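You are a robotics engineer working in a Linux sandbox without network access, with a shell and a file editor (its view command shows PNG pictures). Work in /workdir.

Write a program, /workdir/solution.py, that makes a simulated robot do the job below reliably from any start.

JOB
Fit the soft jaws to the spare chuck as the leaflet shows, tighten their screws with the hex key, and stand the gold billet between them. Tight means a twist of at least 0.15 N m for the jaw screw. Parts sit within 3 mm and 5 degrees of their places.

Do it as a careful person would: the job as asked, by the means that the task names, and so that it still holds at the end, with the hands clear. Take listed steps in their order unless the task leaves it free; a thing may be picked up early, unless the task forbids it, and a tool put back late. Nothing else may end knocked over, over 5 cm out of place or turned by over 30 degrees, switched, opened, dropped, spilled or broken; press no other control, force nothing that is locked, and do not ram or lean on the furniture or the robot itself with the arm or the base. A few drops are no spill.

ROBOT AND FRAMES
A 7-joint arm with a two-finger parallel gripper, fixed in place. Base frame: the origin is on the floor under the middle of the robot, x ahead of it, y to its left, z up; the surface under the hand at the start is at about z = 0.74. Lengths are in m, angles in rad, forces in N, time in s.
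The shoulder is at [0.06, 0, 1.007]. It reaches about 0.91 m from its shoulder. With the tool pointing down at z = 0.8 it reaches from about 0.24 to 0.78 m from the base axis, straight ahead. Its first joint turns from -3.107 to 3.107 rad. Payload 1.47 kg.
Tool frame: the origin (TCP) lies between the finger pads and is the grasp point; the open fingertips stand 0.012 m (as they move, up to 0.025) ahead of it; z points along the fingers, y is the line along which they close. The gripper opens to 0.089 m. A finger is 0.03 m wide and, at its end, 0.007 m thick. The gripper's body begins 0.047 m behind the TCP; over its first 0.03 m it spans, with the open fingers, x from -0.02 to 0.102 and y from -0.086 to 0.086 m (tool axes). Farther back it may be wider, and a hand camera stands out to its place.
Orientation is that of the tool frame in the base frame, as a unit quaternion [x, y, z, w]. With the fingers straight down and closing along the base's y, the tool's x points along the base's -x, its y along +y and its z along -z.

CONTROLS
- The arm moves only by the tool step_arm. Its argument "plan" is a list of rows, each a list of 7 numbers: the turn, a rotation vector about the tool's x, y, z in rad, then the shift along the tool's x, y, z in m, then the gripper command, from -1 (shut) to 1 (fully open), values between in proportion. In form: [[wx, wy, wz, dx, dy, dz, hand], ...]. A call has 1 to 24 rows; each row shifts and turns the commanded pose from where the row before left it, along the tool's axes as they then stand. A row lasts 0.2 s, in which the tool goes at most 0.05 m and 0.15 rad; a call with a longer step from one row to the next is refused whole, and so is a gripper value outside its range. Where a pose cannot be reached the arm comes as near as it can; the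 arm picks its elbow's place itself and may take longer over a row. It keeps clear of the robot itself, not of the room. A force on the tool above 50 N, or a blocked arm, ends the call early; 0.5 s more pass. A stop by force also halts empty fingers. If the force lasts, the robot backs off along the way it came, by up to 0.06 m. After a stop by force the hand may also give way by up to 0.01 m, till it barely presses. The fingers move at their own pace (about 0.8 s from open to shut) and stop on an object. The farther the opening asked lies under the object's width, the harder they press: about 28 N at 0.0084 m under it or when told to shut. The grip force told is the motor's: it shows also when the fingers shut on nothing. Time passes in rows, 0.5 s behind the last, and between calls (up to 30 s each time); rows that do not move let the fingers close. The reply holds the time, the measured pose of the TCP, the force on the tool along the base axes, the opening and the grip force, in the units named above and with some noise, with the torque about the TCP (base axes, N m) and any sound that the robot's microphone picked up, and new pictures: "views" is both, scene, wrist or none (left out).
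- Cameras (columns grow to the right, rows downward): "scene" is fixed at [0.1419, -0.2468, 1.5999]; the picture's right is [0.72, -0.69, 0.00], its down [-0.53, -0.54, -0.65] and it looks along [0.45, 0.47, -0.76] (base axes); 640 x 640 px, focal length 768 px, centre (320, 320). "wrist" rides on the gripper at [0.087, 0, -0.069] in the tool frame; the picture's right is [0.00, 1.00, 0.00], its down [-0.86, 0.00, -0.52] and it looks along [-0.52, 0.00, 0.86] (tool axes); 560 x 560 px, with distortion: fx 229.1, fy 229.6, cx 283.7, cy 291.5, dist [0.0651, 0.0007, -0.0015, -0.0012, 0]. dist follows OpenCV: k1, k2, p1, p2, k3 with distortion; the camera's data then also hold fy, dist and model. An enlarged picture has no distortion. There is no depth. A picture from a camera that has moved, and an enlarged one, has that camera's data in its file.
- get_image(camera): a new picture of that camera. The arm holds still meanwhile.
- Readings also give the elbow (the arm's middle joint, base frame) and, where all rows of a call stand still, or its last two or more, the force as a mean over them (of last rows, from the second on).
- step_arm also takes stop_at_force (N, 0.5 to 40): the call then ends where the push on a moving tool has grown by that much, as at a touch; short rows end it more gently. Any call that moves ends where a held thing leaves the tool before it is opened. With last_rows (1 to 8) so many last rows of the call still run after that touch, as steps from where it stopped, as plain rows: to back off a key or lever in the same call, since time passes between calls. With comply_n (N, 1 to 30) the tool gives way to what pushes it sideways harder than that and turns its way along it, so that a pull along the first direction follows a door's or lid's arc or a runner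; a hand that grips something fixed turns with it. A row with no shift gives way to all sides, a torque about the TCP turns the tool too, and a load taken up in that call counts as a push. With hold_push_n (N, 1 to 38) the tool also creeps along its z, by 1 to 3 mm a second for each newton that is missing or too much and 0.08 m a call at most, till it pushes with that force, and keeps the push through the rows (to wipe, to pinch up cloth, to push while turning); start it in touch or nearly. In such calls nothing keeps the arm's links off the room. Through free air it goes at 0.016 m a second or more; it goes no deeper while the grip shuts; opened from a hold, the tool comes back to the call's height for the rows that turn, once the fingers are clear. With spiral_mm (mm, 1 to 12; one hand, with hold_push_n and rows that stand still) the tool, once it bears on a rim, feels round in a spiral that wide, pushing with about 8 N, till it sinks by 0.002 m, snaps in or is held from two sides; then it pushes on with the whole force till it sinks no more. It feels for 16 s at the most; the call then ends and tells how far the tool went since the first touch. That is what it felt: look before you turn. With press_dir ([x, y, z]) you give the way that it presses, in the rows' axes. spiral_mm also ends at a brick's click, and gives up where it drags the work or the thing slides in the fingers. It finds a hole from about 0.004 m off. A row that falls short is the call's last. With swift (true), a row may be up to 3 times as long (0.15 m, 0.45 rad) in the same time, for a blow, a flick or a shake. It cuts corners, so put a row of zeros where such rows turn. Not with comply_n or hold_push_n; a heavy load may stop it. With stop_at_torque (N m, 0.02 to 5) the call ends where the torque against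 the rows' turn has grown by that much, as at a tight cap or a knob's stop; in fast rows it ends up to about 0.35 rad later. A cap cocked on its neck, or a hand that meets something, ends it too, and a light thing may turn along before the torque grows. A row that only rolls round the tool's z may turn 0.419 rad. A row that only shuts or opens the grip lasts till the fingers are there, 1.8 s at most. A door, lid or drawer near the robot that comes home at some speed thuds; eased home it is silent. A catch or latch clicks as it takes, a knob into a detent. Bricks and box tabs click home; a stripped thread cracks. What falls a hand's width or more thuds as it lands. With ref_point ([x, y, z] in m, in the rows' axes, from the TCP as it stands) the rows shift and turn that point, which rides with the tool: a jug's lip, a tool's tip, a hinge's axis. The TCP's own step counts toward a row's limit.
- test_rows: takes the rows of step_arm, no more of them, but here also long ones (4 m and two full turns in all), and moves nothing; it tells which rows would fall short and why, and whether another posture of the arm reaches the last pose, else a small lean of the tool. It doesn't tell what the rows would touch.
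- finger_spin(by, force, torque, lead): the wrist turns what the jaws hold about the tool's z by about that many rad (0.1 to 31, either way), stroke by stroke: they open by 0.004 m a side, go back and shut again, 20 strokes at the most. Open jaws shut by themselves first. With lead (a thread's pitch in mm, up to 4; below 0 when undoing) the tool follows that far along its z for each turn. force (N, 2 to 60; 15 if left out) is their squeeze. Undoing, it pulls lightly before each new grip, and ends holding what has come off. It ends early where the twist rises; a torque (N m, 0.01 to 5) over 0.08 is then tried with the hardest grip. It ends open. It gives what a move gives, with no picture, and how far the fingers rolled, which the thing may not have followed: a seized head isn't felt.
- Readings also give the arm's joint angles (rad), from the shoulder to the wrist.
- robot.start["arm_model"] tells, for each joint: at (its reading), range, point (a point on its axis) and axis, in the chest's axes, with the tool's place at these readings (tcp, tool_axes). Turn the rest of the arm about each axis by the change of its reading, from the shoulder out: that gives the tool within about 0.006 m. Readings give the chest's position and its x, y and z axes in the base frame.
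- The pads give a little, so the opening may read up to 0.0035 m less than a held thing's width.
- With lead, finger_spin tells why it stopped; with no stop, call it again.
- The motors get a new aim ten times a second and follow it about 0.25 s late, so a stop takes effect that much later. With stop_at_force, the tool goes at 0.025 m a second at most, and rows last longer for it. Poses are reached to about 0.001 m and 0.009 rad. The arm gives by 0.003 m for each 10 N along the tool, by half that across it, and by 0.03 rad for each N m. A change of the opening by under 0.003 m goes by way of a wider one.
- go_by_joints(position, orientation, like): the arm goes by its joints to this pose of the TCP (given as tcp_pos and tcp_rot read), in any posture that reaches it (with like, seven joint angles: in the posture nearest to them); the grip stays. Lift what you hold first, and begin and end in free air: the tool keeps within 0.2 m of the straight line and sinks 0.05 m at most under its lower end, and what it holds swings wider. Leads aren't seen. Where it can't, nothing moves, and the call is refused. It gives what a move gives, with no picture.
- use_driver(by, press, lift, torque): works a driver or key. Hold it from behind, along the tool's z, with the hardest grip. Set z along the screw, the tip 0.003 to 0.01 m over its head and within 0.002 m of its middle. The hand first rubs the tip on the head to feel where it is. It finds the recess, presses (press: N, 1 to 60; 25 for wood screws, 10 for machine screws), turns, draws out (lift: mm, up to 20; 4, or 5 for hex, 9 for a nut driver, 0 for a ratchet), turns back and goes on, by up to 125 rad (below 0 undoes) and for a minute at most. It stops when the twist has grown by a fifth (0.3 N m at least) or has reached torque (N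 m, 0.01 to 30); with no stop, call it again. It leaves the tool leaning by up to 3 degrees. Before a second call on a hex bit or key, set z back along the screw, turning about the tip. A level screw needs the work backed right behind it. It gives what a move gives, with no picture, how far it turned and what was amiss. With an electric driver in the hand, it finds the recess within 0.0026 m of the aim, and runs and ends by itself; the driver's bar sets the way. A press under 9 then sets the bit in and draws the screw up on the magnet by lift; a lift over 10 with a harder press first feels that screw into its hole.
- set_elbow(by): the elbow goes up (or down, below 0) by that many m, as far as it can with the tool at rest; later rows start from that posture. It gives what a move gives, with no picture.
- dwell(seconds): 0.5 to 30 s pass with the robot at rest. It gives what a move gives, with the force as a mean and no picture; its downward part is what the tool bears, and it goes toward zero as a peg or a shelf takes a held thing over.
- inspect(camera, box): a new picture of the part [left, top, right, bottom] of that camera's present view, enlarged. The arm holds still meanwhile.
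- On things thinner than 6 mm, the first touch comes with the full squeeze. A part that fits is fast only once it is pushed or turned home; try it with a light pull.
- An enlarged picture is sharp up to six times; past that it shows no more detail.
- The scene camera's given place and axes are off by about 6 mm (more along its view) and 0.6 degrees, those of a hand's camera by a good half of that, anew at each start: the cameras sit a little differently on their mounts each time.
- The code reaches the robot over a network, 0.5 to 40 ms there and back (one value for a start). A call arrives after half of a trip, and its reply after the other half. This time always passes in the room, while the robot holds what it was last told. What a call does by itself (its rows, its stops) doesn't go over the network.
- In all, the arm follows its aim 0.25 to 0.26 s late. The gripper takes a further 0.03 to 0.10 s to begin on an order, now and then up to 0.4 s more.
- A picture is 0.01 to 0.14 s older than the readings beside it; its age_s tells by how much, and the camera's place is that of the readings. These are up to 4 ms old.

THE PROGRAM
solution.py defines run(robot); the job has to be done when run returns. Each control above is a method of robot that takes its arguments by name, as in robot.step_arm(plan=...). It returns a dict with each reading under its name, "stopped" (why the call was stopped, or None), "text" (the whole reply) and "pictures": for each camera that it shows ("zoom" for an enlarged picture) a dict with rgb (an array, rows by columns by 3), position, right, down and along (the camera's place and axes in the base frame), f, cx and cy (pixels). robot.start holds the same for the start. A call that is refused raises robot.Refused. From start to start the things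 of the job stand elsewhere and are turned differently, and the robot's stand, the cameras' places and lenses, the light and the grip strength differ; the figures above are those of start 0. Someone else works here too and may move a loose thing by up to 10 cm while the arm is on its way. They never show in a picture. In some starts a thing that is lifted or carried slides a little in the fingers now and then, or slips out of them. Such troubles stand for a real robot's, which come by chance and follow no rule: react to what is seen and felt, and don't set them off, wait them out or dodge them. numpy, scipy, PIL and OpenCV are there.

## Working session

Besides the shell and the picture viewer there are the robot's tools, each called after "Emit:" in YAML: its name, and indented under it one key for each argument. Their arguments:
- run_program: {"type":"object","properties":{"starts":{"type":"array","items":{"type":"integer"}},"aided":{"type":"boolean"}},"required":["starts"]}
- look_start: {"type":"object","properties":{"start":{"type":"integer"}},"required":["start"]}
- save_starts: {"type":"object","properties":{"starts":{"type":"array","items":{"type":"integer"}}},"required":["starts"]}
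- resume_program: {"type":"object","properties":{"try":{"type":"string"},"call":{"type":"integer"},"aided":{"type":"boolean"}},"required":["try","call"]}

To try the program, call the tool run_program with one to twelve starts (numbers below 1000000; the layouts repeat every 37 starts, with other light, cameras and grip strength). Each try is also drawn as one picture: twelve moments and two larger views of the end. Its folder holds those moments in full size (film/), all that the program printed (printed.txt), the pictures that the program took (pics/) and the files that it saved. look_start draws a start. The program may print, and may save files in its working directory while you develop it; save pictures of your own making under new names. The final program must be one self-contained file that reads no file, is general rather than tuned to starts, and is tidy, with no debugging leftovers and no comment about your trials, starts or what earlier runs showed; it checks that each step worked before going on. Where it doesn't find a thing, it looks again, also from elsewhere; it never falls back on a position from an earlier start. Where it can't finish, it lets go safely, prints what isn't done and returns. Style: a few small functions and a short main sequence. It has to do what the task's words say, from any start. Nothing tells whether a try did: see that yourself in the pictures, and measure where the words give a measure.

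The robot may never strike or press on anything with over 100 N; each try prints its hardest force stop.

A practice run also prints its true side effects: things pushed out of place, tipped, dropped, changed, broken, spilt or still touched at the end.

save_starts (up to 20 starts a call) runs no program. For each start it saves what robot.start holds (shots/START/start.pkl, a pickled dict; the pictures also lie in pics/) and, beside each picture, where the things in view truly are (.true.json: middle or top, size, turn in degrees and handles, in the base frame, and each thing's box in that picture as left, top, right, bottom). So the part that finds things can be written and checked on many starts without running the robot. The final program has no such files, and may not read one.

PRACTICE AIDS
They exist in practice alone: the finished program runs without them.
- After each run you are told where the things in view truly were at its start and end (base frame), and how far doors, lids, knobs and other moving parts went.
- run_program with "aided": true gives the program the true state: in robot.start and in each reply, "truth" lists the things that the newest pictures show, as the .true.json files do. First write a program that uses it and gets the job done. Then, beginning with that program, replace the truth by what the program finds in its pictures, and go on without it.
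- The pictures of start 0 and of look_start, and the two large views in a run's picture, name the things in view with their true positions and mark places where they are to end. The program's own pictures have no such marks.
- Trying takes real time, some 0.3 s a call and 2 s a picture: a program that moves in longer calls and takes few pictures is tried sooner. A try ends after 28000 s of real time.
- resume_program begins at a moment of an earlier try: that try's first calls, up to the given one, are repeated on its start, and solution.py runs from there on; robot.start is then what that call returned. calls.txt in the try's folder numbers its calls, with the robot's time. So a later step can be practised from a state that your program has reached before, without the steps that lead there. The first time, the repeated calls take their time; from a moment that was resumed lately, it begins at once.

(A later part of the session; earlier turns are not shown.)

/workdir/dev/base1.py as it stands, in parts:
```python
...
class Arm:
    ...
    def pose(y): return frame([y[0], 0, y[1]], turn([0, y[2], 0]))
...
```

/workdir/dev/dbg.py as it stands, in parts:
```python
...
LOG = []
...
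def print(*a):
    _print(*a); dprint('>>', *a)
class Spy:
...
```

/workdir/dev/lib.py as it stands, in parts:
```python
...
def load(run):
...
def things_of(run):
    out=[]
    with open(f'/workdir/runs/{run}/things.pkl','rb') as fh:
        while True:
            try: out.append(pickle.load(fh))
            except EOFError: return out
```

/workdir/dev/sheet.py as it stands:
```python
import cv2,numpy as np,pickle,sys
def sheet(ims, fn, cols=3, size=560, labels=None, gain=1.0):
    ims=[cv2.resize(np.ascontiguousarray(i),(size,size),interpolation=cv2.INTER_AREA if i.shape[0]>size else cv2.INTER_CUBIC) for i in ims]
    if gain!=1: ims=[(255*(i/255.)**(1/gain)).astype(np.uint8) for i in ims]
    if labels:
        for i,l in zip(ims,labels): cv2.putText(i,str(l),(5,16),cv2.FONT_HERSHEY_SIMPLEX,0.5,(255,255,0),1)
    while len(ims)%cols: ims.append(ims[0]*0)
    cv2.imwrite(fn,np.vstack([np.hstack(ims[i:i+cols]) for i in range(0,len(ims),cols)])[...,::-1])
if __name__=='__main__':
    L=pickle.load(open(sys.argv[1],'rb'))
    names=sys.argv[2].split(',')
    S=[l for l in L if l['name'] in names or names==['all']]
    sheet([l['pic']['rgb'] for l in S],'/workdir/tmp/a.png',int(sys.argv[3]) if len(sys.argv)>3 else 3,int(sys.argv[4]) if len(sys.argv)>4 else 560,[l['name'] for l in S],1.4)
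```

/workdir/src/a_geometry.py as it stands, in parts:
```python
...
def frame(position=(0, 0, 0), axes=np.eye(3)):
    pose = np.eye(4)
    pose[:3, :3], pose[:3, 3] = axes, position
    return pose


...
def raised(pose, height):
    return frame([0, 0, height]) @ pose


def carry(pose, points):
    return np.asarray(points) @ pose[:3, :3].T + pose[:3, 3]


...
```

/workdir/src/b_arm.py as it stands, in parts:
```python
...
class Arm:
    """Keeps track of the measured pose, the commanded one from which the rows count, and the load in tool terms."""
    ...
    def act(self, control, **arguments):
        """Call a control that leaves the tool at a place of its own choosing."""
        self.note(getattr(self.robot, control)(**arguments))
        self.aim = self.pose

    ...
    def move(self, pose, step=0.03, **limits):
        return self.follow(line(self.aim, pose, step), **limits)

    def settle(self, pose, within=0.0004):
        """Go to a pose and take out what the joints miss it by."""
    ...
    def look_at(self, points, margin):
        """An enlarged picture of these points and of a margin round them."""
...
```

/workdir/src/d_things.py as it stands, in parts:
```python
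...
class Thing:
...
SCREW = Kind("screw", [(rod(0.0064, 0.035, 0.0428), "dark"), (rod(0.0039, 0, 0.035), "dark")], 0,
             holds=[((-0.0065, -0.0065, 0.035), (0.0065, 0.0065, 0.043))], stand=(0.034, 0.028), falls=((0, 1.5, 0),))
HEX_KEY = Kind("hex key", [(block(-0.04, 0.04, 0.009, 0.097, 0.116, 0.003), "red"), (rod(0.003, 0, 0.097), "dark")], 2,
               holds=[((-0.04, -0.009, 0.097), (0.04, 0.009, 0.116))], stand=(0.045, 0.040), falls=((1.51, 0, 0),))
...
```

```bash
cd /workdir && cat src/h_plan.py src/i_handle.py src/j_job.py
```

```text
# ---------------------------------------------------------------- planning

HOVER = 0.048
SPARE = 0.010
SMALL_TILTS, ALL_TILTS = np.radians([0, -10, 10, -20, 20]), np.radians(np.arange(-180, 180, 5))


@dataclass
class Plan:
    thing: Thing
    grasp: np.ndarray         # the tool in the thing's frame
    width: float
    goal: Thing


def route(arm, bench, goal):
    """The lowest way to a tool pose that is within reach and keeps the hand and its load clear."""
    points, margins = hand_shape(arm.gap, arm.gap)
    if arm.load:
        cargo = carry(arm.load.pose, np.vstack([lattice(c.min(0), c.max(0), 0.012) for c, _ in arm.load.kind.parts]))
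        points, margins = np.r_[points, cargo], np.r_[margins, np.zeros(len(cargo))]
    start, end = arm.polar(), to_polar(goal[None])[0]
    needed = min(0.015, bench.clearance(np.array([arm.aim, goal]), points, margins).min() - 0.001)
    ways = [[start, end]]
    for rise, radius in product((0, 0.03, 0.06, 0.1, 0.15), (1, 0.62, 0.5)):
        z = min(max(start[2], end[2]) + rise, 1.15)
        ways.append([start, *[np.r_[p[0], min(p[1], radius), z, p[3:]] for p in (start, end)], end])
    for way in ways:
        path = sweep(way)
        if norm(wrists(path) - SHOULDER, axis=1).max() < REACH + 0.003:
            if bench.clearance(sweep(way, 0.3), points, margins).min() >= needed:
                return path
    raise Retry("no clear way")


def travel(arm, bench, goal):
    if not arm.follow(route(arm, bench, goal)):
        raise Retry(arm.reply["stopped"] or "the arm fell short")


def grasps(kind, hold, axes):
    """Grasps with these tool axes at many depths: the tool poses, the width held and how much the pads cover."""
    low, high = np.array(hold)
    spots = np.stack(np.meshgrid(*np.linspace(low, high, 17).T), -1).reshape(-1, 3)
    spots = (spots - (low + high) / 2) @ axes
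    if kind.turns:
        width = np.ptp(spots[:, 1])
    else:
        width, spots = high[0] - low[0], spots[norm((spots @ axes.T)[:, :2], axis=1) < 0.3 * high[0]]
    options = list(product(np.linspace(-1, 1.5, 21) * spots[:, 2].max(), (0, -0.004, 0.004, -0.008, 0.008, -0.012, 0.012)))
    poses = [frame((low + high) / 2, axes) @ frame([side, 0, depth - fingertip(width)]) for depth, side in options]
    cover = [np.mean((np.abs(spots[:, 0] - side) <= 0.015) & (spots[:, 2] <= depth + 1e-6) & (spots[:, 2] > depth - 0.036))
             * (1 - 15 * abs(side)) * (1 + depth) for depth, side in options]
    return np.array(poses), width, np.array(cover) / max(cover)


def strain(pose):
    """How awkward a tool pose is."""
    _, _, _, twist, *lean = to_polar(pose[None])[0]
    if norm(lean) > 1.1 or abs(twist) > TWIST:
        return np.inf
    return 1.5 * norm(lean) + 0.02 * twist ** 2 + 3 * max(0.45 - bends(pose[None])[0], 0)


def usable(bench, poses, width, but=None):
    """Which of these tool poses can be reached from above, with room to open the fingers."""
    good = reachable(poses) & reachable(frame([0, 0, HOVER]) @ poses)
    if good.any():
        good[good] = bench.clearance(poses[good], *hand_shape(min(width + SPARE, OPEN), width), but) > 0
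    return good


def choose(bench, things, goals, tilts, least_cover=0.25):
    """The easiest way to take one of the things to one of the goals with a single grasp, or None."""
    kind, options, best, least = things[0].kind, [], None, np.inf
    for thing, hold, yaw, tilt in product(things, kind.holds, np.arange(0, 6.28, np.pi / (2 if kind.turns else 6)), tilts):
        anchor = frame(np.mean(hold, 0), pointing_down(yaw, tilt))
        cost = strain(thing.pose @ anchor) + (0.8 * abs(np.sin(yaw)) if kind.turns else 0)
        if cost < np.inf and (hold is kind.holds[0] or abs(np.sin(yaw)) > 0.5):
            options.append((cost, thing, hold, anchor))
    for cost, thing, hold, anchor in sorted(options, key=lambda option: option[0]):
        if cost > least:
            break
        poses, width, cover = grasps(kind, hold, anchor[:3, :3])
        good = cover >= least_cover
        good[good] = usable(bench, thing.pose @ poses[good], width)
        poses, cover = poses[good], cover[good]
        for extra, goal in sorted(((strain(goal.pose @ anchor) + 2 * cant(goal), goal) for goal in goals if good.any()),
                                  key=lambda pair: pair[0]):
            if cost + extra - np.log(cover.max()) >= least:
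                break
            both = cover * usable(bench, goal.pose @ poses, width, thing)
            if both.any() and cost + extra - np.log(both.max()) < least:
                best, least = Plan(thing, poses[both.argmax()], width, goal), cost + extra - np.log(both.max())
    return best


def cant(thing):
    """How far a thing is from lying flat on one of its sides."""
    return np.arccos(min(np.abs(thing.pose[2, :3]).max(), 1))


def free_spot(bench, thing):
    """A place on the table near a thing, within easy reach and with room all round."""
    spots = carry(bench.chuck, [[x, y, TABLE] for x in np.arange(-0.18, 0.1, 0.02) for y in np.arange(-0.4, 0.41, 0.02)])
    room = distances(spots + [0, 0, 0.006], bench.solids(thing)[1:]).min(1)
    radius = norm((spots - SHOULDER)[:, :2], axis=1)
    return spots[np.argmax(10 * np.minimum(room, 0.1) - 5 * np.maximum(np.abs(radius - 0.56) - 0.08, 0)
                           - norm(spots - thing.middle(), axis=1))]


def variants(places):
    """The poses in which things at these places look the same."""
    return [replace(place, pose=place.pose @ upright(yaw=yaw)) for place in places
            for yaw in np.arange(0, 6.28, 2 * np.pi / (place.kind.turns or 12))]


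def stopovers(bench, thing):
    """Lists of places, the better first, where a thing can be put to be taken anew."""
    kind, spot = thing.kind, free_spot(bench, thing)
    yaws = bearing_of(spot) + np.radians([45, -45, 135, -135, 75, -75, 105, -105, 15, -15, 165, -165])
    if kind is SCREW:
        empty = [home for home in bench.homes[SCREW] if all(apart(home.pose, t.pose)[0] > 0.01 for t in bench.loose)]
        yield variants([Thing(SCREW, raised(home.pose, 0.009), home.sunk - 0.009) for home in empty])
    elif kind is HEX_KEY:
        yield [Thing(HEX_KEY, upright(*home.pose[:3, 3], yaw), home.sunk, True) for home in bench.homes[SCREW] for yaw in yaws]
    else:
        cants = [(0, 0, 0)] + [(0.4, 0, 0), (-0.4, 0, 0), (0, 0.4, 0), (0, -0.4, 0)] * (not thing.stands_up())
        yield [resting(kind, spot, cant).moved(0, 0, 0, yaw) for cant in cants for yaw in yaws]
    falls = [np.array(fall) * more for fall in kind.falls[:2] for more in (1, 1.25)]
    yield [resting(kind, spot, fall).moved(0, 0, 0, yaw) for fall in falls for yaw in yaws if not thing.stands_up()]


def plan_stopover(bench, thing):
    for places in stopovers(bench, thing):
        plan = choose(bench, [thing], places, ALL_TILTS)
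        if plan:
            return plan
    raise Retry(f"there is no way to take the {thing.kind.name}")


# ---------------------------------------------------------------- handling

def relocate(arm, thing):
    """Look closely at a thing that should be here, and measure where it is."""
    view = arm.look_at(thing.corners(), 0.015)
    yaws = np.arange(-0.24, 0.25, 0.08) if thing.kind.turns else [0]
    found = search(view, [thing.moved(0, 0, 0, yaw) for yaw in yaws], 0.016 if thing.wobbly else 0.008, 0.001)
    found, share = refine([view], found)
    DEBUG("relocate", arm, thing, found, share)
    if share < 0.45:
        raise Retry(f"the {thing.kind.name} is not where it should be")
    return found


def check_hold(arm):
    """Measure how the load has slid and pitched between the fingers."""
    def slid(x):
        return screwed([x[0], 0, x[1]], [0, x[2], 0]) @ arm.load.pose

    def placed(x):
        return Thing(arm.load.kind, arm.pose @ slid(x))

    view = arm.load and arm.look_at(placed(np.zeros(3)).corners(), 0.012)
    if not arm.load:
        raise Retry("the hand has lost its load")
    x, share = fit([view], lambda x: placed(x).shapes(), [0.003, 0.005, 0.05], (0.008, 0.004, 0.002, 0.001, 0.0005))
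    DEBUG("hold", arm, placed(np.zeros(3)), placed(x), share, x)
    arm.load = Thing(arm.load.kind, slid(x))


def pick(arm, bench, plan):
    """Take a thing up."""
    kind = plan.thing.kind
    arm.grip(plan.width + SPARE)
    travel(arm, bench, raised(plan.thing.pose @ plan.grasp, HOVER))
    bench.loose.remove(plan.thing)
    bench.handled.add(kind)
    bench.origin = relocate(arm, plan.thing)
    goal = bench.origin.pose @ plan.grasp
    arm.move(raised(goal, HOVER))
    if not arm.move(raised(goal, 0.001), stop_at_force=5):
        raise Retry(f"the fingers met something on the way to the {kind.name}")
    arm.settle(goal)
    miss = inv(arm.pose) @ goal
    arm.grip(0)
    DEBUG("grip", arm, plan)
    if not -0.004 < arm.gap - plan.width < 0.002:
        arm.grip(max(arm.gap, plan.width) + SPARE)
        raise Retry(f"the fingers did not close on the {kind.name}")
    pitch = Rotation.from_matrix(miss[:3, :3]).as_rotvec() * [0, 1, 0]
    arm.load = Thing(kind, screwed(miss[:3, 3] * [1, 0, 1], pitch) @ inv(plan.grasp))
    if kind.stand:
        bench.homes[kind] = [bench.origin if home is plan.thing else home for home in bench.homes[kind]]
    if not arm.move(raised(goal, HOVER), 0.012) or not arm.load:
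        raise Retry(f"the {kind.name} did not come up")


def lower(arm, seat, depth):
    """Lower the load into a seat of this depth, feeling for the seat if it catches; True if it went in."""
    def short():
        return arm.pose[2, 3] - seat[2, 3]

    slack = min(0.65 * depth, 0.008) if depth else 0.012
    if arm.move(raised(seat, depth + 0.005), stop_at_force=5):
        arm.settle(raised(seat, depth + 0.004))
        arm.move(raised(arm.aim, -depth - 0.008), 0.002, stop_at_force=5)
    DEBUG("lowered", arm, seat)
    for _ in range(2):
        if depth and arm.load and short() > slack:
            arm.act("step_arm", plan=[[0, 0, 0, 0, 0, 0, arm.hand]] * 10, hold_push_n=8, spiral_mm=3,
                    press_dir=(-arm.pose[2, :3]).tolist())
            DEBUG("spiral", arm, seat)
    return arm.load and short() < slack


def put(arm, bench, goal):
    """Carry the load to a place, seat it there and let go; returns it as it is then seen."""
    if goal.kind is HEX_KEY:
        travel(arm, bench, raised(goal.pose @ inv(arm.load.pose), HOVER))
        check_hold(arm)
    seat = goal.pose @ inv(arm.load.pose)
    travel(arm, bench, raised(seat, min(goal.sunk + 0.02, HOVER)))
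    seated = lower(arm, seat, goal.sunk)
    if seated:
        arm.grip(arm.gap + SPARE)
    arm.move(raised(arm.aim, HOVER - max(arm.aim[2, 3] - seat[2, 3], 0)), 0.012)
    if not seated:
        raise Retry(f"the {goal.kind.name} did not go into its place")
    return relocate(arm, settled(bench, goal))


def settled(bench, thing):
    """How a thing that is let go like this comes to rest."""
    if thing.kind is SCREW and 0 < thing.sunk < 0.02:
        return Thing(SCREW, raised(thing.pose, -0.009), thing.sunk + 0.009)
    if cant(thing) < 0.2:
        return thing
    axis = np.abs(thing.pose[2, :3]).argmax()
    hinge = np.cross(thing.pose[:3, axis] * np.sign(thing.pose[2, axis]), [0, 0, 1])
    edge = thing.corners()[thing.corners()[:, 2].argmin()]
    return Thing(thing.kind, screwed(edge, hinge * cant(thing) / norm(hinge)) @ frame(-edge) @ thing.pose)


def loose(bench, kind):
    """The loose things of a kind, the nearest first."""
    things = [thing for thing in bench.loose if thing.kind is kind]
    if not things:
        raise Retry(f"no loose {kind.name} is to be seen")
    return sorted(things, key=lambda thing: norm(thing.middle() - SHOULDER))


def take(arm, bench, kind, planner):
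    """Take up a thing of this kind as the planner says; if it finds no way, first bring the thing to a handier place."""
    for _ in range(4):
        standing = [thing for thing in loose(bench, kind) if thing.stands_up()]
        plan = standing and planner(standing)
        if plan:
            pick(arm, bench, plan)
            return plan.goal
        plan = plan_stopover(bench, loose(bench, kind)[0])
        pick(arm, bench, plan)
        bench.loose.append(put(arm, bench, plan.goal))
    raise Retry(f"the {kind.name} could not be taken up")


# ---------------------------------------------------------------- the job

PITCH = 0.00125
TORQUE = 0.4
DRIVER_DEPTH = 0.032


def fit_part(arm, bench, kind):
    """Bring one more thing of this kind to its place on the chuck, unless none is lacking."""
    if bench.places(kind):
        place = take(arm, bench, kind, lambda things: choose(bench, things, variants(bench.places(kind)), SMALL_TILTS, 0.35))
        if not sits(put(arm, bench, place), place):
            raise Retry(f"the {kind.name} does not sit right")
        bench.fitted.append(place)


def plan_driver(bench, key):
    """A grasp on the hex key from straight behind, or None."""
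    width, length = np.ptp(HEX_KEY.corners, axis=0)[1:]
    options = [frame([0, 0, length - DRIVER_DEPTH + fingertip(width)], pointing_down(yaw)) for yaw in (0, np.pi)]
    options = [grasp for grasp in options if usable(bench, (key.pose @ grasp)[None], width)[0]]
    return options and Plan(key, min(options, key=lambda grasp: strain(key.pose @ grasp)), width, key)


def put_back(arm, bench):
    """Return the load to where it was taken from."""
    origin = bench.origin
    if origin.wobbly:
        origin = replace(origin, pose=upright(*origin.pose[:3, 3], heading(origin.pose)))
    bench.loose.append(put(arm, bench, origin))


def ready_driver(arm, bench):
    """Have the hex key straight in the hand, and know where its tip is."""
    for _ in range(3):
        if not arm.load:
            take(arm, bench, HEX_KEY, lambda keys: plan_driver(bench, keys[0]))
        clear = carry(bench.chuck, [-0.12, 0, JAW_TOP + 0.13])
        travel(arm, bench, frame(clear, pointing_down(bearing_of(clear))))
        check_hold(arm)
        if abs(arm.load.pose[0, 2]) < 0.06:
            return
        put_back(arm, bench)
    raise Retry("the hex key does not stay straight in the hand")


def tighten(arm, bench, screw):
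    """Run a screw down with the hex key until it is tight."""
    for _ in range(10):
        ready_driver(arm, bench)
        head = carry(screw.pose, [0, 0, SCREW.corners[:, 2].max() - bench.driven.get(screw, 0)])
        axes = pointing_down(bearing_of(head))
        above = frame(head + [0, 0, 0.006] - axes @ arm.load.pose[:3, 3], axes)
        travel(arm, bench, raised(above, 0.012))
        arm.settle(above)
        arm.act("use_driver", by=60, press=10, lift=5, torque=TORQUE)
        result = arm.reply
        DEBUG("driver", arm, result["text"][:400])
        bench.driven[screw] = min(bench.driven.get(screw, 0) + result["turned"] * PITCH / (2 * np.pi), SCREW_LOOSE - SCREW_HOME)
        arm.move(raised(arm.aim, above[2, 3] + 0.012 - arm.aim[2, 3]), 0.006)
        if result["stopped"] and "twist" in result["stopped"]:
            return
    raise Retry("a screw does not come tight")


def stow_key(arm, bench):
    """Return the hex key to its holder, by way of the rack if the holder is too far for the hand as it holds the key."""
    if arm.load:
        put_back(arm, bench)
    home = bench.homes[HEX_KEY][0]
    if apart(loose(bench, HEX_KEY)[0].pose, home.pose)[0] > 0.01:
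        place = take(arm, bench, HEX_KEY, lambda keys: choose(bench, keys, variants([home]), ALL_TILTS))
        bench.loose.append(put(arm, bench, place))


def withdraw(arm, bench):
    """Lift the hand clear of everything."""
    arm.move(raised(arm.aim, 0.03), 0.012)
    tidy_posture(arm, heading(bench.chuck))


def persist(arm, bench, step, *arguments):
    """Do a step; after a mishap, free the hand, look over the bench anew and try again."""
    for attempt in range(8):
        try:
            if attempt:
                if arm.load:
                    put_back(arm, bench)
                withdraw(arm, bench)
                survey(arm, bench)
            return step(arm, bench, *arguments)
        except Retry as mishap:
            print(f"{mishap}; trying again")
    raise Unfinished("a step failed again and again")


def run(robot):
    arm = Arm(robot)
    bench = Bench(find_chuck(arm))
    persist(arm, bench, survey)
    for kind in (KEY, JAW, SCREW):
        while bench.places(kind):
            persist(arm, bench, fit_part, kind)
    for screw in [thing for thing in bench.fitted if thing.kind is SCREW]:
        persist(arm, bench, tighten, screw)
    persist(arm, bench, stow_key)
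    persist(arm, bench, fit_part, BILLET)
    withdraw(arm, bench)
```

```bash
cd /workdir && cat dev/dbg.py dev/exp.py dev/build.sh dev/lg dev/show.py dev/lib.py dev/tplan.py dev/tfall.py; ls; ls runs 2>/dev/null | tail -30
```

```text
# ================= debug layer (development only) =================
import pickle, time as _time
np.set_printoptions(suppress=True, precision=2, linewidth=200)
LOG = []
_print = print
def dprint(*a):
    with open('dbg.txt', 'a') as fh: _print(*a, file=fh)
def print(*a):
    _print(*a); dprint('>>', *a)
class Spy:
    def __init__(self, robot):
        self._r = robot; self.start = robot.start; self.Refused = robot.Refused; self.n = 0; self.last = robot.start
    def __getattr__(self, name):
        f = getattr(self._r, name)
        def call(**kw):
            r = f(**kw); self.n += 1
            if 'tcp_pos' in r: self.last = r
            if r.get('pictures'):
                pic = dict(list(r['pictures'].values())[0]); rgb = pic.pop('rgb')
                LOG.append(dict(n=self.n, pic=pic, png=cv2.imencode('.png', rgb)[1], truth=r.get('truth'), tcp=self.last['tcp_pos'], rot=self.last['tcp_rot'], gap=self.last['finger_gap'], t=self.last['t'], joints=self.last['joint angles']))
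                with open('log.pkl', 'ab') as fh: pickle.dump(LOG[-1], fh)
            odd = {k: v for k, v in r.items() if k.startswith(('heard', 'out of', 'turned', 'the tool went'))}
            st = r.get('stopped')
            if odd or (st and 'as was asked' not in st):
                dprint(f'   [{self.n} t={r.get("t")} {name}]', st or '', odd or '', 'p', r.get('tcp_pos'), 'gap', r.get('finger_gap'), 'J', np.round(self.last['joint angles'], 1))
            return r
        return call
NAMES = {KEY: 'brass drive key', JAW: 'soft jaw', SCREW: 'jaw screw', HEX_KEY: 'red-handled hex key', BILLET: 'anodized setting billet'}
MID = {KEY: [0, 0, .009], JAW: [.0063, 0, .015], SCREW: [0, 0, .0215], HEX_KEY: [0, 0, .058], BILLET: [0, 0, .03]}
def vs_truth(thing):
    T = [t for t in (LOG[-1]['truth'] or []) if t['name'] == NAMES[thing.kind]]
    if not T: return None
    c = carry(thing.pose, MID[thing.kind]); t = min(T, key=lambda t: norm(c - t['centre']))
    dy = (np.degrees(heading(thing.pose)) - t['yaw'] + 90) % 180 - 90 if thing.kind.turns else 0
    return np.r_[(c - t['centre']) * 1000, dy].round(1)
def DEBUG(what, arm, *a):
    n = f'{arm.robot.n} t{arm.reply["t"]:.0f}'
    if what in ('relocate', 'hold'):
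        with open('things.pkl', 'ab') as fh: pickle.dump((what, len(LOG) - 1, a[0].kind.name, a[0].pose, a[0].sunk, a[1].pose, arm.mount, arm.pose), fh)
    if what == 'relocate':
        dprint(n, 'see', a[0].kind.name, 'moved', ((a[1].pose - a[0].pose)[:2, 3] * 1000).round(1), f'{np.degrees(apart(a[0].pose, a[1].pose)[1]):.1f} share {a[2]:.2f} err', vs_truth(a[1]))
    elif what == 'hold':
        dprint(n, '  hold', (a[3] * [1000, 1000, 57.3]).round(1), f'share {a[2]:.2f} err0', vs_truth(a[0]), 'err', vs_truth(a[1]))
    elif what == 'examine':
        b = a[1]
        if b:
            with open('things.pkl', 'ab') as fh:
                for i in range(len(a[2])): pickle.dump((what, len(LOG) - 1 - i, b.kind.name, a[0].pose, b.sunk, b.pose, arm.mount, arm.pose), fh)
        dprint(n, 'examine', a[0].kind.name, a[0].middle().round(3), 'up', a[0].pose[2, :3].round(), '->', b and (b.pose[2, :3].round(), contrasts(a[2], b), 'err', vs_truth(b)))
    elif what == 'grip':
        dprint(n, f'  grip gap {arm.gap*1000:.1f}/{a[0].width*1000:.0f} tilt {np.degrees(np.arccos(min(1,-arm.pose[2,2]))):.0f} bend {bends(arm.pose[None])[0]:.1f} J', np.round(arm.joints, 1))
    elif what in ('lowered', 'spiral'):
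        dprint(n, ' ', what, ((arm.pose - a[0])[:3, 3] * 1000).round(1), 'F', arm.reply['contact_force'])
    elif what != 'driver': dprint(n, what, *a)
_run = run
def run(robot):
    _run(Spy(robot))
#!/bin/bash
cd /workdir
cat src/[a-z]_*.py dev/dbg.py "${1:-dev/exp.py}" > solution.py && python3 -m py_compile solution.py
#!/bin/bash
# lg run from to : debug lines between call numbers
grep -v "^contact\|^moment\|^finger\|^grip_\|^joint\|^elbow\|^chest\|^tcp\|^t:\|^$\| driver \|^turned\|^stop\|^mean\|^st$\|^sto$" /workdir/runs/$1/dbg.txt | sed 's/; the commanded pose is now the measured one//; s/ J \[.*//; s/^ *\[//; s/the tool went since the first touch/went/; s/stopped in row [0-9]*: //; s/it sank and bears again, or is held from two sides/sank/; s/ step_arm\]//; s/; trying again//' | awk -v a=${2:-0} -v b=${3:-99999} '{if ($1+0>0) n=$1+0} n>=a && n<=b' | cut -c1-${4:-150}
from lib import *
# show.py run:n,n,n ...   pictures by call number, with expected (green) and found (magenta) outlines
ims=[]
for a in sys.argv[2:]:
    r,ns=a.split(':'); L=load(r); T={L[t[1]]['n']:t for t in things_of(r)}
    for n in map(int,ns.split(',')):
        l=min(L,key=lambda l:abs(l['n']-n))
        if l['n'] in T:
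            what,i,k,p0,sunk,p1,M,P=T[l['n']]; v=View(l['pic'],M)
            im=draw(v,Thing(KN[k],p0,sunk).shapes(),col=(0,255,0)); ims.append(draw(v,Thing(KN[k],p1,sunk).shapes(),im=im))
        else: ims.append(draw(View(l['pic']),[]))
size=int(sys.argv[1]); sheet(ims,'../tmp/a.png',1280//size,size)
import glob, pickle, sys, time
for f in sorted(glob.glob('/workdir/src/[a-z]_*.py')): exec(compile(open(f).read(), f, 'exec'))
sys.path.insert(0,'/workdir/dev')
from sheet import sheet
np.set_printoptions(suppress=True, precision=2, linewidth=200)
def load(run):
    out=[]
    with open(f'/workdir/runs/{run}/log.pkl','rb') as fh:
        while True:
            try: l=pickle.load(fh)
            except EOFError: break
            if 'png' in l: l['pic']['rgb']=cv2.imdecode(l.pop('png'),1)
            out.append(l)
    return out
def draw(view, shapes, gain=1.3, im=None, col=(255,0,255)):
    if im is None: im = (255 * (np.clip(view.rgb,0,255) / 255) ** (1 / gain)).astype(np.uint8).copy()
    for k,b,n in outlines(view, shapes):
        for u, v in view.project(b @ shapes[k][0]):
            if 0 <= u < im.shape[1]-1 and 0 <= v < im.shape[0]: im[int(v), int(u):int(u)+2] = col
    return im
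KN={k.name:k for k in STOCK}
def things_of(run):
    out=[]
    with open(f'/workdir/runs/{run}/things.pkl','rb') as fh:
        while True:
            try: out.append(pickle.load(fh))
            except EOFError: return out
from lib import *
def bench_of(n):
    F,leaf,things=pickle.load(open(f'/workdir/tmp/layout{n}.pkl','rb'))
    b=Bench(Thing(CHUCK,F)); b.leaflet=leaf; b.loose=[Thing(KN[k],p,s) for k,p,s in things]
    if n==30: b.loose.append(resting(HEX_KEY,np.array([0.819,-0.147,b.table])).moved(0,0,0,np.radians(-115)))
    if n==15: b.loose[-1]=Thing(SCREW,b.chuck@frame([-.0857,-.2839,-.06]),0.022)
    note_homes(b,b.loose)
    return b
def tell(plan,final):
    P=plan.thing.pose@plan.grasp; G=plan.goal.pose@plan.grasp
    tilt=np.degrees(np.arccos(np.clip([-P[2,2],-G[2,2]],-1,1))); deep=plan.thing.kind.corners[:,2].max()-carry(plan.grasp,[0,0,fingertip(plan.width)])[2]
    if final and tilt[0]<21 and min(bends(np.array([P,G])))>0.3 and plan.width<0.05: return f'{plan.thing.kind.name[:3]}{deep*1000:.0f} '
    return f'{plan.thing.kind.name[:3]}[{"" if final else "S "}t{tilt[0]:.0f}/{tilt[1]:.0f} w{plan.width*1000:.0f} d{deep*1000:.0f} c{np.degrees(cant(plan.goal)):.0f} b{np.degrees(min(bends(np.array([P,G])))):.0f}] '
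def fake_take(b,kind,planner):
    out=''
    for _ in range(4):
        st=[t for t in loose(b,kind) if t.stands_up()]
        plan=st and planner(st)
        if plan: b.loose.remove(plan.thing); return out+tell(plan,True),plan.goal
        try: plan=plan_stopover(b,loose(b,kind)[0])
        except Retry: break
        out+=tell(plan,False); b.loose.remove(plan.thing); b.loose.append(settled(b,plan.goal))
    th=loose(b,kind)[0]; b.loose.remove(th)
    return out+f'FAIL({kind.name} r{norm((th.middle()-SHOULDER)[:2]):.3f}) ',None
if __name__=='__main__':
  for n in map(int,sys.argv[1:]):
    b=bench_of(n); out=f'{n} r{norm((b.chuck[:3,3]-SHOULDER)[:2]):.3f}: '; t=time.time()
    for kind in (KEY,JAW,SCREW):
        while b.places(kind):
            o,g=fake_take(b,kind,lambda things: choose(b, things, variants(b.places(kind)), SMALL_TILTS, 0.35)); out+=o; b.fitted.append(g or b.places(kind)[0])
    o,g=fake_take(b,HEX_KEY,lambda keys: plan_driver(b,keys[0])); out+=o
    if g:
        b.loose.append(g)
        if g.wobbly: o,g=fake_take(b,HEX_KEY,lambda keys: choose(b, keys, variants(b.homes[HEX_KEY]), ALL_TILTS)); out+=o; b.loose+=[g] if g else []
    out+=fake_take(b,BILLET,lambda things: choose(b, things, variants(b.places(BILLET)), SMALL_TILTS))[0]
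    print(out.replace('key8 ','k').replace('scr8 ','s').replace('sof2','j2'),f'{time.time()-t:.0f}s',flush=True)
from tplan import *
rng=np.random.default_rng(int(sys.argv[1]))
for kind in [KN[k] for k in sys.argv[2:]]:
  for fall in kind.falls:
    for trial in range(3):
        b=bench_of(int(rng.integers(37))); t=time.time()
        b.loose=[th for th in b.loose if th.kind is not kind and (th.kind not in (KEY,JAW) or kind is KEY)]
        while True:
            side=1 if kind in (KEY,JAW) else -1
            p=carry(b.chuck,[rng.uniform(-.15,.1),side*rng.uniform(0.1,0.3),TABLE]); th=resting(kind,p,fall).moved(0,0,0,rng.uniform(0,6.28))
            if distances(th.corners()+[0,0,.002],b.solids()[1:]).min()>0.002: break
        b.loose.append(th)
        pl=(lambda keys: plan_driver(b,keys[0])) if kind is HEX_KEY else (lambda things: choose(b, things, variants(b.places(kind)), SMALL_TILTS,0.35))
        print(kind.name,np.round(fall,1),((inv(b.chuck)@th.pose)[:2,3]*1000).round(),fake_take(b,kind,pl)[0],f'{time.time()-t:.0f}s',flush=True)
__pycache__
dev
pics
runs
shots
solution.py
src
start0
tmp
018_start16
018_start17
018_start18
018_start19
018_start20
018_start21
018_start22
018_start24
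018_start25
018_start26
019_start20
019_start26
019_start27
019_start28
019_start29
019_start30
019_start31
019_start32
019_start33
019_start34
019_start35
019_start36
020_start0
020_start1
020_start17
020_start2
021_start0
021_start1
021_start11
021_start17
```

```bash
cd /workdir && ls start0 start0/pics shots | head -70; ls runs/021_start1 runs/021_start1/film; cat shots/0/pics/*scene.true.json 2>/dev/null | head -120 || ls shots/0
```

```text
shots:
0
1
10
11
12
13
14
15
16
17
18
19
2
20
21
22
23
24
25
26
27
28
29
3
30
31
32
33
34
35
36
4
5
6
7
8
9

start0:
pics

start0/pics:
000_scene.json
000_scene.png
000_wrist.json
000_wrist.png
runs/021_start1:
calls.txt
dbg.txt
film
film.png
log.pkl
pics
printed.txt
solution.py
things.pkl

runs/021_start1/film:
00_0s.png
01_41s.png
02_102s.png
03_143s.png
04_204s.png
05_309s.png
06_448s.png
07_735s.png
08_1136s.png
09_1369s.png
10_1620s.png
11_1808s.png
{"time_s": 0.0, "things": [{"name": "brass drive key", "centre": [0.555, 0.365, 0.749], "size": [0.022, 0.012, 0.018], "yaw": -109.0, "tilt": 0, "foot_top_z": [0.74, 0.758], "box": [219, 312, 233, 332]}, {"name": "soft jaw", "centre": [0.635, 0.329, 0.755], "size": [0.067, 0.03, 0.03], "yaw": 17.0, "tilt": 0, "foot_top_z": [0.74, 0.77], "box": [266, 279, 304, 327]}, {"name": "brass drive key", "centre": [0.461, 0.37, 0.749], "size": [0.022, 0.012, 0.018], "yaw": -32.0, "tilt": 0, "foot_top_z": [0.74, 0.758], "box": [163, 347, 181, 363]}, {"name": "soft jaw", "centre": [0.806, 0.417, 0.755], "size": [0.067, 0.03, 0.03], "yaw": -2.0, "tilt": 0, "foot_top_z": [0.74, 0.77], "box": [306, 199, 346, 238]}, {"name": "brass drive key", "centre": [0.713, 0.339, 0.749], "size": [0.022, 0.012, 0.018], "yaw": -1.0, "tilt": 0, "foot_top_z": [0.74, 0.758], "box": [310, 267, 325, 285]}, {"name":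 "soft jaw", "centre": [0.661, 0.432, 0.755], "size": [0.067, 0.03, 0.03], "yaw": 13.0, "tilt": 0, "foot_top_z": [0.74, 0.77], "box": [233, 236, 271, 281]}, {"name": "anodized setting billet", "centre": [0.716, -0.028, 0.77], "size": [0.044, 0.044, 0.06], "yaw": -66.0, "tilt": 0, "foot_top_z": [0.74, 0.8], "box": [498, 383, 542, 437]}, {"name": "jaw screw", "centre": [0.545, -0.023, 0.767], "size": [0.013, 0.013, 0.043], "yaw": -67.0, "tilt": 0, "foot_top_z": [0.746, 0.789], "box": [425, 480, 437, 497]}, {"name": "jaw screw", "centre": [0.564, -0.065, 0.767], "size": [0.013, 0.013, 0.043], "yaw": -67.0, "tilt": 0, "foot_top_z": [0.746, 0.789], "box": [463, 493, 475, 510]}, {"name": "jaw screw", "centre": [0.582, -0.107, 0.767], "size": [0.013, 0.013, 0.043], "yaw": -67.0, "tilt": 0, "foot_top_z": [0.746, 0.789], "box": [502, 507, 515, 524]}]}
```

View /workdir/start0/pics/000_scene.png

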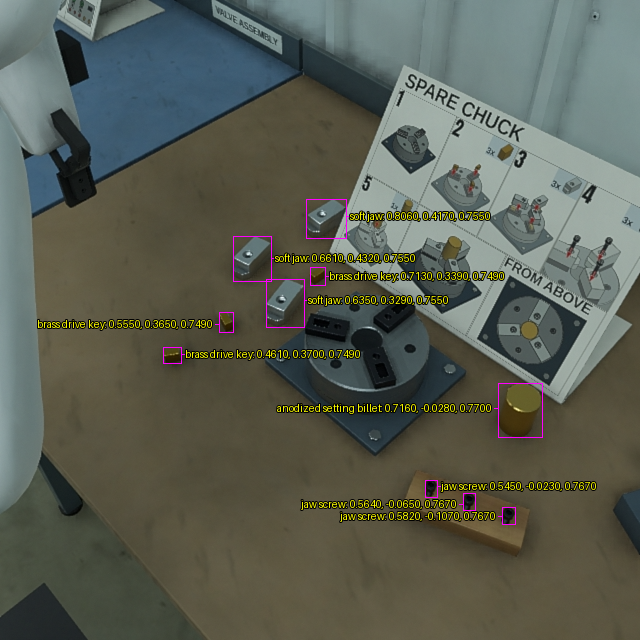

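```bash
cd /workdir && grep -n "use_driver\|hold\|hex" runs/021_start1/dbg.txt | cut -c1-260 | head -70; grep -n "use_driver" runs/021_start1/calls.txt | head -3
```

```text
45:339 t523 see hex key moved [2.1 0.7] 0.2 share 0.88 err [ 0.1  0.8 -0.1  0. ]
47:348 t535   hold [ 0.1  0.1 -1.1] share 0.76 err0 [ 0.9  0.5  0.5 -0.4] err [ 0.2  0.1  0.4 -0.4]
48:   [358 t=601.5 use_driver]  {'turned': 8.098} p [0.5686, 0.2539, 0.9725] gap 0.0178 J [ 0.9  0.4 -0.6  1.6  0.2  1.3  2.4]
61:362 t608   hold [-0.2 -0.5 -0. ] share 0.85 err0 [ 1.1  0.1 -0.2  0.4] err [ 0.9 -0.   0.4  0.4]
62:   [371 t=672.3 use_driver]  {'turned': 5.952} p [0.5681, 0.254, 0.9698] gap 0.0178 J [ 0.9  0.4 -0.5  1.6  0.2  1.2  2.4]
75:375 t679   hold [ 0.1  0.1 -0.4] share 0.86 err0 [0.5 0.3 0.2 0. ] err [0.3 0.2 0.1 0. ]
76:   [379 t=734.5 use_driver]  {'turned': 5.428} p [0.5679, 0.2539, 0.9688] gap 0.0178 J [ 0.8  0.4 -0.4  1.6  0.1  1.2  2.5]
89:383 t742   hold [-0.2 -0.5 -0.3] share 0.86 err0 [ 0.7  0.6 -0.7  0.1] err [ 0.3  0.4 -0.2  0.1]
90:   [398 t=806.9 use_driver] the twist has grown {'turned': 3.683} p [0.5693, 0.255, 0.9568] gap 0.0179 J [ 0.5  0.3 -0.1  1.7  0.   1.1 -0.1]
104:402 t811   hold [ 0.2 -0.5 -0.7] share 0.87 err0 [ 0.5  0.1 -0.3  0.2] err [ 0.1 -0.1  0.2  0.2]
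105:   [406 t=881.4 use_driver]  {'turned': 5.079} p [0.6282, 0.2198, 0.969] gap 0.0175 J [ 0.7  0.5 -0.4  1.3  0.2  1.3  2.6]
118:410 t889   hold [-0.   6.8  0.8] share 0.74 err0 [-0.6  0.6  6.8  0.1] err [ 0.   0.9 -0.   0.1]
119:   [422 t=952.3 use_driver]  {'turned': 4.398} p [0.6292, 0.2204, 0.9739] gap 0.0179 J [ 0.6  0.6 -0.4  1.3  0.2  1.4  2.5]
132:426 t960   hold [-0.1  1.6  1.2] share 0.80 err0 [ 0.1 -0.2  2.6  0.2] err [1.  0.3 0.9 0.2]
133:   [441 t=1021.9 use_driver]  {'turned': 9.32} p [0.6264, 0.2197, 0.9783] gap 0.0179 J [ 0.6  0.5 -0.4  1.3  0.2  1.4  2.5]
146:445 t1029   hold [-0.5  0.6 -0.3] share 0.87 err0 [1.7 0.7 0.8 0.4] err [0.9 0.3 0.2 0.4]
147:   [450 t=1072.0 use_driver] the bit has found no recess {'turned': 0.0} p [0.6303, 0.2204, 0.9717] gap 0.0179 J [-0.2  0.8  1.   1.3 -0.6  1.5 -3.1]
160:455 t1081   hold [-0.1 -0.2 -0.2] share 0.79 err0 [ 0.8  0.3 -0.3  0.4] err [ 0.6  0.2 -0.1  0.4]
161:   [460 t=1122.0 use_driver] the bit has found no recess {'turned': 0.0} p [0.6301, 0.2199, 0.9712] gap 0.0179 J [-0.1  0.6  0.7  1.4 -0.3  1.3 -0.4]
174:464 t1126   hold [-0.2  2.2  1.1] share 0.74 err0 [-0.  -0.1  3.4 -0.4] err [ 0.8  0.4  1.1 -0.4]
175:   [479 t=1200.0 use_driver] the bit has found no recess {'turned': 1.414} p [0.6301, 0.2269, 0.9768] gap 0.0179 J [ 0.1  0.5  0.4  1.3 -0.2  1.3  0.4]
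188:483 t1204   hold [-0.4  3.7 -0.3] share 0.74 err0 [1.3 1.  4.2 0.4] err [0.7 0.6 0.5 0.4]
189:   [489 t=1283.9 use_driver] the twist has grown {'turned': 3.316} p [0.6296, 0.2184, 0.9703] gap 0.0179 J [ 0.4  0.5 -0.1  1.4  0.   1.3  2.1]
203:493 t1291   hold [ 0.1 -1.4  0.3] share 0.76 err0 [ 0.4 -0.3 -1.1 -0.5] err [ 0.7 -0.1  0.3 -0.5]
204:   [503 t=1368.8 use_driver]  {'turned': 5.079} p [0.5668, 0.1836, 0.9817] gap 0.0179 J [ 0.4  0.2 -0.1  1.7  0.   1.2  2.5]
217:507 t1376   hold [ 0.2 -0.1 -1.1] share 0.78 err0 [1.4 1.  0.1 0.4] err [0.5 0.6 0.2 0.4]
218:   [516 t=1437.2 use_driver]  {'turned': 7.191} p [0.5678, 0.1838, 0.9852] gap 0.0179 J [ 0.5  0.2 -0.2  1.7  0.   1.2  2.4]
231:520 t1444   hold [ 0.   6.4 -2.4] share 0.81 err0 [1.2 1.  6.  0.2] err [-1.1 -0.2 -0.3  0.2]
232:523 t1450   hold [-0.4  2.7 -1.6] share 0.94 err0 [-0.7 -0.6  0.2  0. ] err [-1.4 -2.7 -2.5  0. ]
238:>> the hex key did not go into its place; trying again
239:534 t1492   hold [ 0.9 -0.1 -3.3] share 0.77 err0 [ 1.5  1.  -0.6  0.4] err [ 0.5 -2.  -0.3  0.4]
243:555 t1520 see hex key moved [-1.5 -2.7] 0.1 share 0.98 err [-0.3  1.1 -0.1 -0.1]
244:573 t1545 see hex key moved [0.6 0. ] 0.2 share 0.92 err [ 0.2  1.1 -0.1  0.2]
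246:585 t1560   hold [ 0.6 -0.  -0.9] share 0.86 err0 [ 0.9  0.4  0.1 -0.5] err [ 0.7  0.4  0.1 -0.5]
247:   [590 t=1620.4 use_driver]  {'turned': 9.146} p [0.5666, 0.1842, 0.9719] gap 0.0181 J [ 0.5  0.2 -0.2  1.7  0.   1.2  2.4]
260:594 t1627   hold [-0.   2.1 -0.2] share 0.86 err0 [1.2 0.2 2.4 0.3] err [1.1 0.1 0.3 0.3]
261:   [604 t=1703.1 use_driver]  {'turned': 0.541} p [0.5688, 0.1832, 0.9686] gap 0.0182 J [ 0.5  0.3 -0.2  1.7  0.1  1.2  2.5]
274:608 t1710   hold [-0.1  2.3 -0.6] share 0.82 err0 [1.2 0.6 2.1 0.2] err [ 0.5  0.3 -0.2  0.2]
275:   [617 t=1748.6 use_driver] the twist has grown {'turned': 1.955} p [0.5691, 0.1858, 0.9628] gap 0.0182 J [ 0.3  0.2  0.1  1.8  0.   1.1 -0.6]
289:621 t1754   hold [ 0.1 -0.1 -0.4] share 0.83 err0 [ 0.3  0.3 -0.2  0. ] err [ 0.2  0.  -0.1  0. ]
291:639 t1773 see hex key moved [-2.  -2.5] 0.3 share 0.93 err [-0.7 -0.4 -0.1 -0.2]
358:358 601.5 s use_driver
371:371 672.3 s use_driver
379:379 734.5 s use_driver
```

```bash
cd /workdir && sed -n 44,62p runs/021_start1/dbg.txt | cut -c1-300; sed -n 345,362p runs/021_start1/calls.txt; grep -n "hex\|>>\|heard" runs/021_start0/dbg.txt | cut -c1-200 | head -40
```

```text
335 t517 see screw moved [-0.2 -0.2] 1.4 share 1.00 err [-0.3 -0.4 -0.3  0. ]
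339 t523 see hex key moved [2.1 0.7] 0.2 share 0.88 err [ 0.1  0.8 -0.1  0. ]
344 t529   grip gap 17.8/18 tilt 0 bend 1.1 J [ 0.3  0.8 -0.5  1.2  0.4  1.2 -1.5]
348 t535   hold [ 0.1  0.1 -1.1] share 0.76 err0 [ 0.9  0.5  0.5 -0.4] err [ 0.2  0.1  0.4 -0.4]
   [358 t=601.5 use_driver]  {'turned': 8.098} p [0.5686, 0.2539, 0.9725] gap 0.0178 J [ 0.9  0.4 -0.6  1.6  0.2  1.3  2.4]
358 t602 driver t: 601.5
tcp_pos: [0.5686, 0.2539, 0.9725]
tcp_rot: [-0.522, 0.853, -0.004, -0.008]
contact_force: [-0.4, 0.7, -1.1]
moment: [-0.01, 0.01, -0.02]
finger_gap: 0.0178
grip_force: 27.8
joint angles: [0.932, 0.394, -0.571, 1.574, 0.209, 1.251, 2.368]
elbow: [0.1759, 0.1065, 1.2606]
chest position: [0.0, 0.0, 1.0069]
chest axes: [[1.0, 0.0, 0.0], [0.0, 1.0, 0.0], [0.0, 0.0, 1.0]]
turned: 8.098
362 t608   hold [-0.2 -0.5 -0. ] share 0.85 err0 [ 1.1  0.1 -0.2  0.4] err [ 0.9 -0.   0.4  0.4]
   [371 t=672.3 use_driver]  {'turned': 5.952} p [0.5681, 0.254, 0.9698] gap 0.0178 J [ 0.9  0.4 -0.5  1.6  0.2  1.2  2.4]
345 530.0 s step_arm
346 534.3 s step_arm
347 535.3 s dwell
348 535.3 s inspect
349 536.7 s step_arm
350 537.5 s step_arm
351 538.2 s step_arm
352 538.9 s step_arm
353 539.6 s step_arm
354 540.4 s step_arm
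355 541.8 s step_arm
356 543.3 s step_arm
357 544.0 s step_arm
358 601.5 s use_driver
359 602.6 s step_arm
360 607.4 s step_arm
361 608.4 s dwell
362 608.4 s inspect
49:356 t477 see hex key moved [0.4 0.4] 0.1 share 0.93 err [ 0.1  0.1 -0.4 -0. ]
67:   [379 t=539.7 step_arm] stopped in row 5: the held thing left the tool; the commanded pose is now the measured one {'heard': 'thud'} p [0.6143, 0.2023, 1.0087] gap 0.0 J [ 0.   0.4  0.4  1.4 -0.2
68:>> stopped in row 5: the held thing left the tool; the commanded pose is now the measured one; trying again
69:>> no clear way; trying again
70:>> no clear way; trying again
71:>> no clear way; trying again
72:>> no clear way; trying again
73:>> no clear way; trying again
74:>> no clear way; trying again
75:>> no clear way; trying again
```

```bash
cd /workdir && cat > dev/mk.py <<'EOF'
# mk.py run call : constants for a resumed experiment
from lib import *
r,n=sys.argv[1],int(sys.argv[2]); L=load(r); T=[t for t in things_of(r) if L[t[1]]['n']<=n]
h=[t for t in T if t[0]=='hold'][-1]
sc=[t[3] for t in T if t[0]=='relocate' and t[2]=='screw' and t[4]>0.03]
print('MOUNT=np.array(',h[6].tolist(),')'); print('LOAD=np.array(',(inv(h[7])@h[5]).tolist(),')'); print('SCREWS=np.array(',np.array(sc).tolist(),')')
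EOF
cd dev && python3 mk.py 021_start1 357 > c1.py && cat > e1.py <<'EOF'
def show(arm, tag, screw):
    tip = (arm.pose @ arm.load.pose)[:3, 3] if arm.load else np.zeros(3)
    print(tag, f't{arm.reply["t"]:.0f}', 'tip', ((tip - carry(screw, [0, 0, 0.0428])) * 1000).round(1), 'F', arm.reply['contact_force'], 'M', arm.reply['moment'], f'j7 {arm.joints[6]:.2f}', (arm.reply['stopped'] or '')[:60])
def truth(arm, screw):
    v = arm.look_at(carry(screw, SCREW.corners), 0.03)
    for t in LOG[-1]['truth']:
        if t['name'] in ('jaw screw', 'red-handled hex key') and norm(np.array(t['centre'][:2]) - screw[:2, 3]) < 0.02: print('    ', t['name'], t['centre'], t['yaw'], t['tilt'])
def roll(arm, point, angle, step, **kw):
    n = int(abs(angle) / step) + 1
    local = carry(inv(arm.aim), point)
    arm.act('step_arm', plan=[[0, 0, angle / n, 0, 0, 0, -1]] * n, ref_point=local.tolist(), **kw)
def run(robot):
    robot = Spy(robot)
    robot.start = dict(robot.start); robot.start['pictures'] = robot.get_image(camera='wrist')['pictures']
    arm = Arm(robot); arm.hand = -1; arm.mount = MOUNT; arm.load = Thing(HEX_KEY, LOAD)
    screw = min(SCREWS, key=lambda s: norm(s[:2, 3] - arm.pose[:2, 3]))
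    tip = lambda: (arm.aim @ arm.load.pose)[:3, 3]
    show(arm, 'start', screw); truth(arm, screw)
    roll(arm, tip(), -2.6, 0.14); show(arm, 'back', screw)
    head = carry(screw, [0, 0, 0.0428])
    arm.settle(frame(head + [0, 0, 0.004] - arm.pose[:3, :3] @ LOAD[:3, 3], arm.pose[:3, :3])); show(arm, 'above', screw)
    arm.move(raised(arm.aim, -0.012), 0.002, stop_at_force=4); show(arm, 'touch', screw); truth(arm, screw)
    for k in range(8):
        roll(arm, tip(), 0.6, 0.1, hold_push_n=6); show(arm, 'roll', screw)
        if k % 2: truth(arm, screw)
EOF
cat c1.py e1.py > exp1.py && ./build.sh dev/exp1.py
```

```text
(no output)
```

Emit:
resume_program:
  try: "021_start1"
  call: 357
  aided: true

```text
start 1: the program ran to its end; ended at 566 s after 29 calls; force stops 0; side effects: jaw key is still touched; picture: runs/022_start1/film.png
truly, at the start (base frame, m): brass drive key middle [0.42, 0.369, 0.749], turned 61.0 degrees; soft jaw middle [0.702, 0.386, 0.755], turned 17.0 degrees; brass drive key middle [0.533, 0.423, 0.749], turned -13.0 degrees; soft jaw middle [0.611, 0.442, 0.755], turned -34.0 degrees; brass drive key middle [0.516, 0.459, 0.749], turned -8.0 degrees; soft jaw middle [0.547, 0.572, 0.755], turned 2.0 degrees; anodized setting billet middle [0.705, 0.04, 0.77], turned 9.0 degrees; jaw screw middle [0.562, 0.052, 0.767], turned -57.0 degrees; jaw screw middle [0.587, 0.014, 0.767], turned -57.0 degrees; jaw screw middle [0.612, -0.025, 0.767], turned -57.0 degrees; screw rack middle [0.587, 0.014, 0.754], turned -57.0 degrees
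truly, at the end (base frame, m): soft jaw middle [0.636, 0.22, 0.835], turned 0.0 degrees; soft jaw middle [0.442, 0.46, 0.755], turned 142.0 degrees; brass drive key middle [0.559, 0.166, 0.821], turned 60.0 degrees; soft jaw middle [0.567, 0.26, 0.835], turned 120.0 degrees; anodized setting billet middle [0.705, 0.04, 0.77], turned 9.0 degrees; jaw screw middle [0.63, 0.22, 0.84], turned -59.0 degrees; jaw screw middle [0.57, 0.255, 0.839], turned 75.0 degrees; jaw screw middle [0.57, 0.186, 0.84], turned -59.0 degrees; red-handled hex key middle [0.57, 0.255, 0.917], turned 80.0 degrees; screw rack middle [0.587, 0.014, 0.754], turned -56.0 degrees; leaflet middle [0.884, 0.239, 0.873], turned -84.0 degrees
start t535 tip [-0.3 -0.1 10.9] F [0.6, 0.7, -0.5] M [-0.01, -0.01, 0.02] j7 -0.14 
     jaw screw [0.57, 0.255, 0.84] -33.0 0
     red-handled hex key [0.571, 0.256, 0.926] -153.0 0
back t541 tip [ 0.1 -0.2 10.6] F [0.6, 0.0, -1.5] M [0.02, 0.03, -0.01] j7 -2.63 
above t545 tip [-0.2 -0.3  4.4] F [-0.8, -0.7, 3.5] M [-0.04, 0.15, 0.01] j7 -2.63 
touch t546 tip [-0.2 -0.2  4.4] F [0.7, -0.4, 1.5] M [-0.04, -0.02, 0.0] j7 -2.63 stopped in row 4: the force on the tool changed by as much a
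     jaw screw [0.57, 0.255, 0.84] -33.0 0
     red-handled hex key [0.568, 0.255, 0.919] -5.0 0
roll t549 tip [ 1.6 -1.   3.1] F [0.1, -1.9, 4.6] M [-0.22, -0.09, -0.02] j7 -2.03 
roll t551 tip [ 0.6 -1.6  2.8] F [-0.4, -1.8, 4.4] M [-0.23, 0.05, 0.02] j7 -1.45 
     jaw screw [0.57, 0.255, 0.84] -90.0 0
     red-handled hex key [0.57, 0.256, 0.918] -74.0 1
roll t554 tip [-0.  -1.5  2.7] F [-1.2, -2.2, 5.6] M [-0.36, 0.17, 0.02] j7 -0.86 
roll t556 tip [-0.6 -0.7  2.8] F [0.2, -2.1, 6.5] M [-0.21, 0.12, 0.02] j7 -0.28 
     jaw screw [0.57, 0.255, 0.84] -156.0 0
     red-handled hex key [0.57, 0.256, 0.918] -142.0 1
roll t558 tip [-0.6  0.4  2.7] F [-2.6, -1.7, 6.1] M [-0.18, 0.23, 0.01] j7 0.29 
roll t560 tip [-0.1  0.7  2.6] F [-1.6, -0.2, 3.3] M [-0.1, 0.08, -0.01] j7 0.88 
     jaw screw [0.57, 0.255, 0.839] 140.0 0
     red-handled hex key [0.57, 0.255, 0.918] 149.0 1
roll t563 tip [0.6 1.  2.4] F [-0.9, -0.8, 5.5] M [-0.12, 0.12, -0.02] j7 1.45 
roll t565 tip [0.8 0.8 2.3] F [-0.2, -1.2, 5.0] M [-0.1, 0.05, 0.03] j7 2.03 
     jaw screw [0.57, 0.255, 0.839] 75.0 0
     red-handled hex key [0.57, 0.255, 0.917] 80.0 0
```

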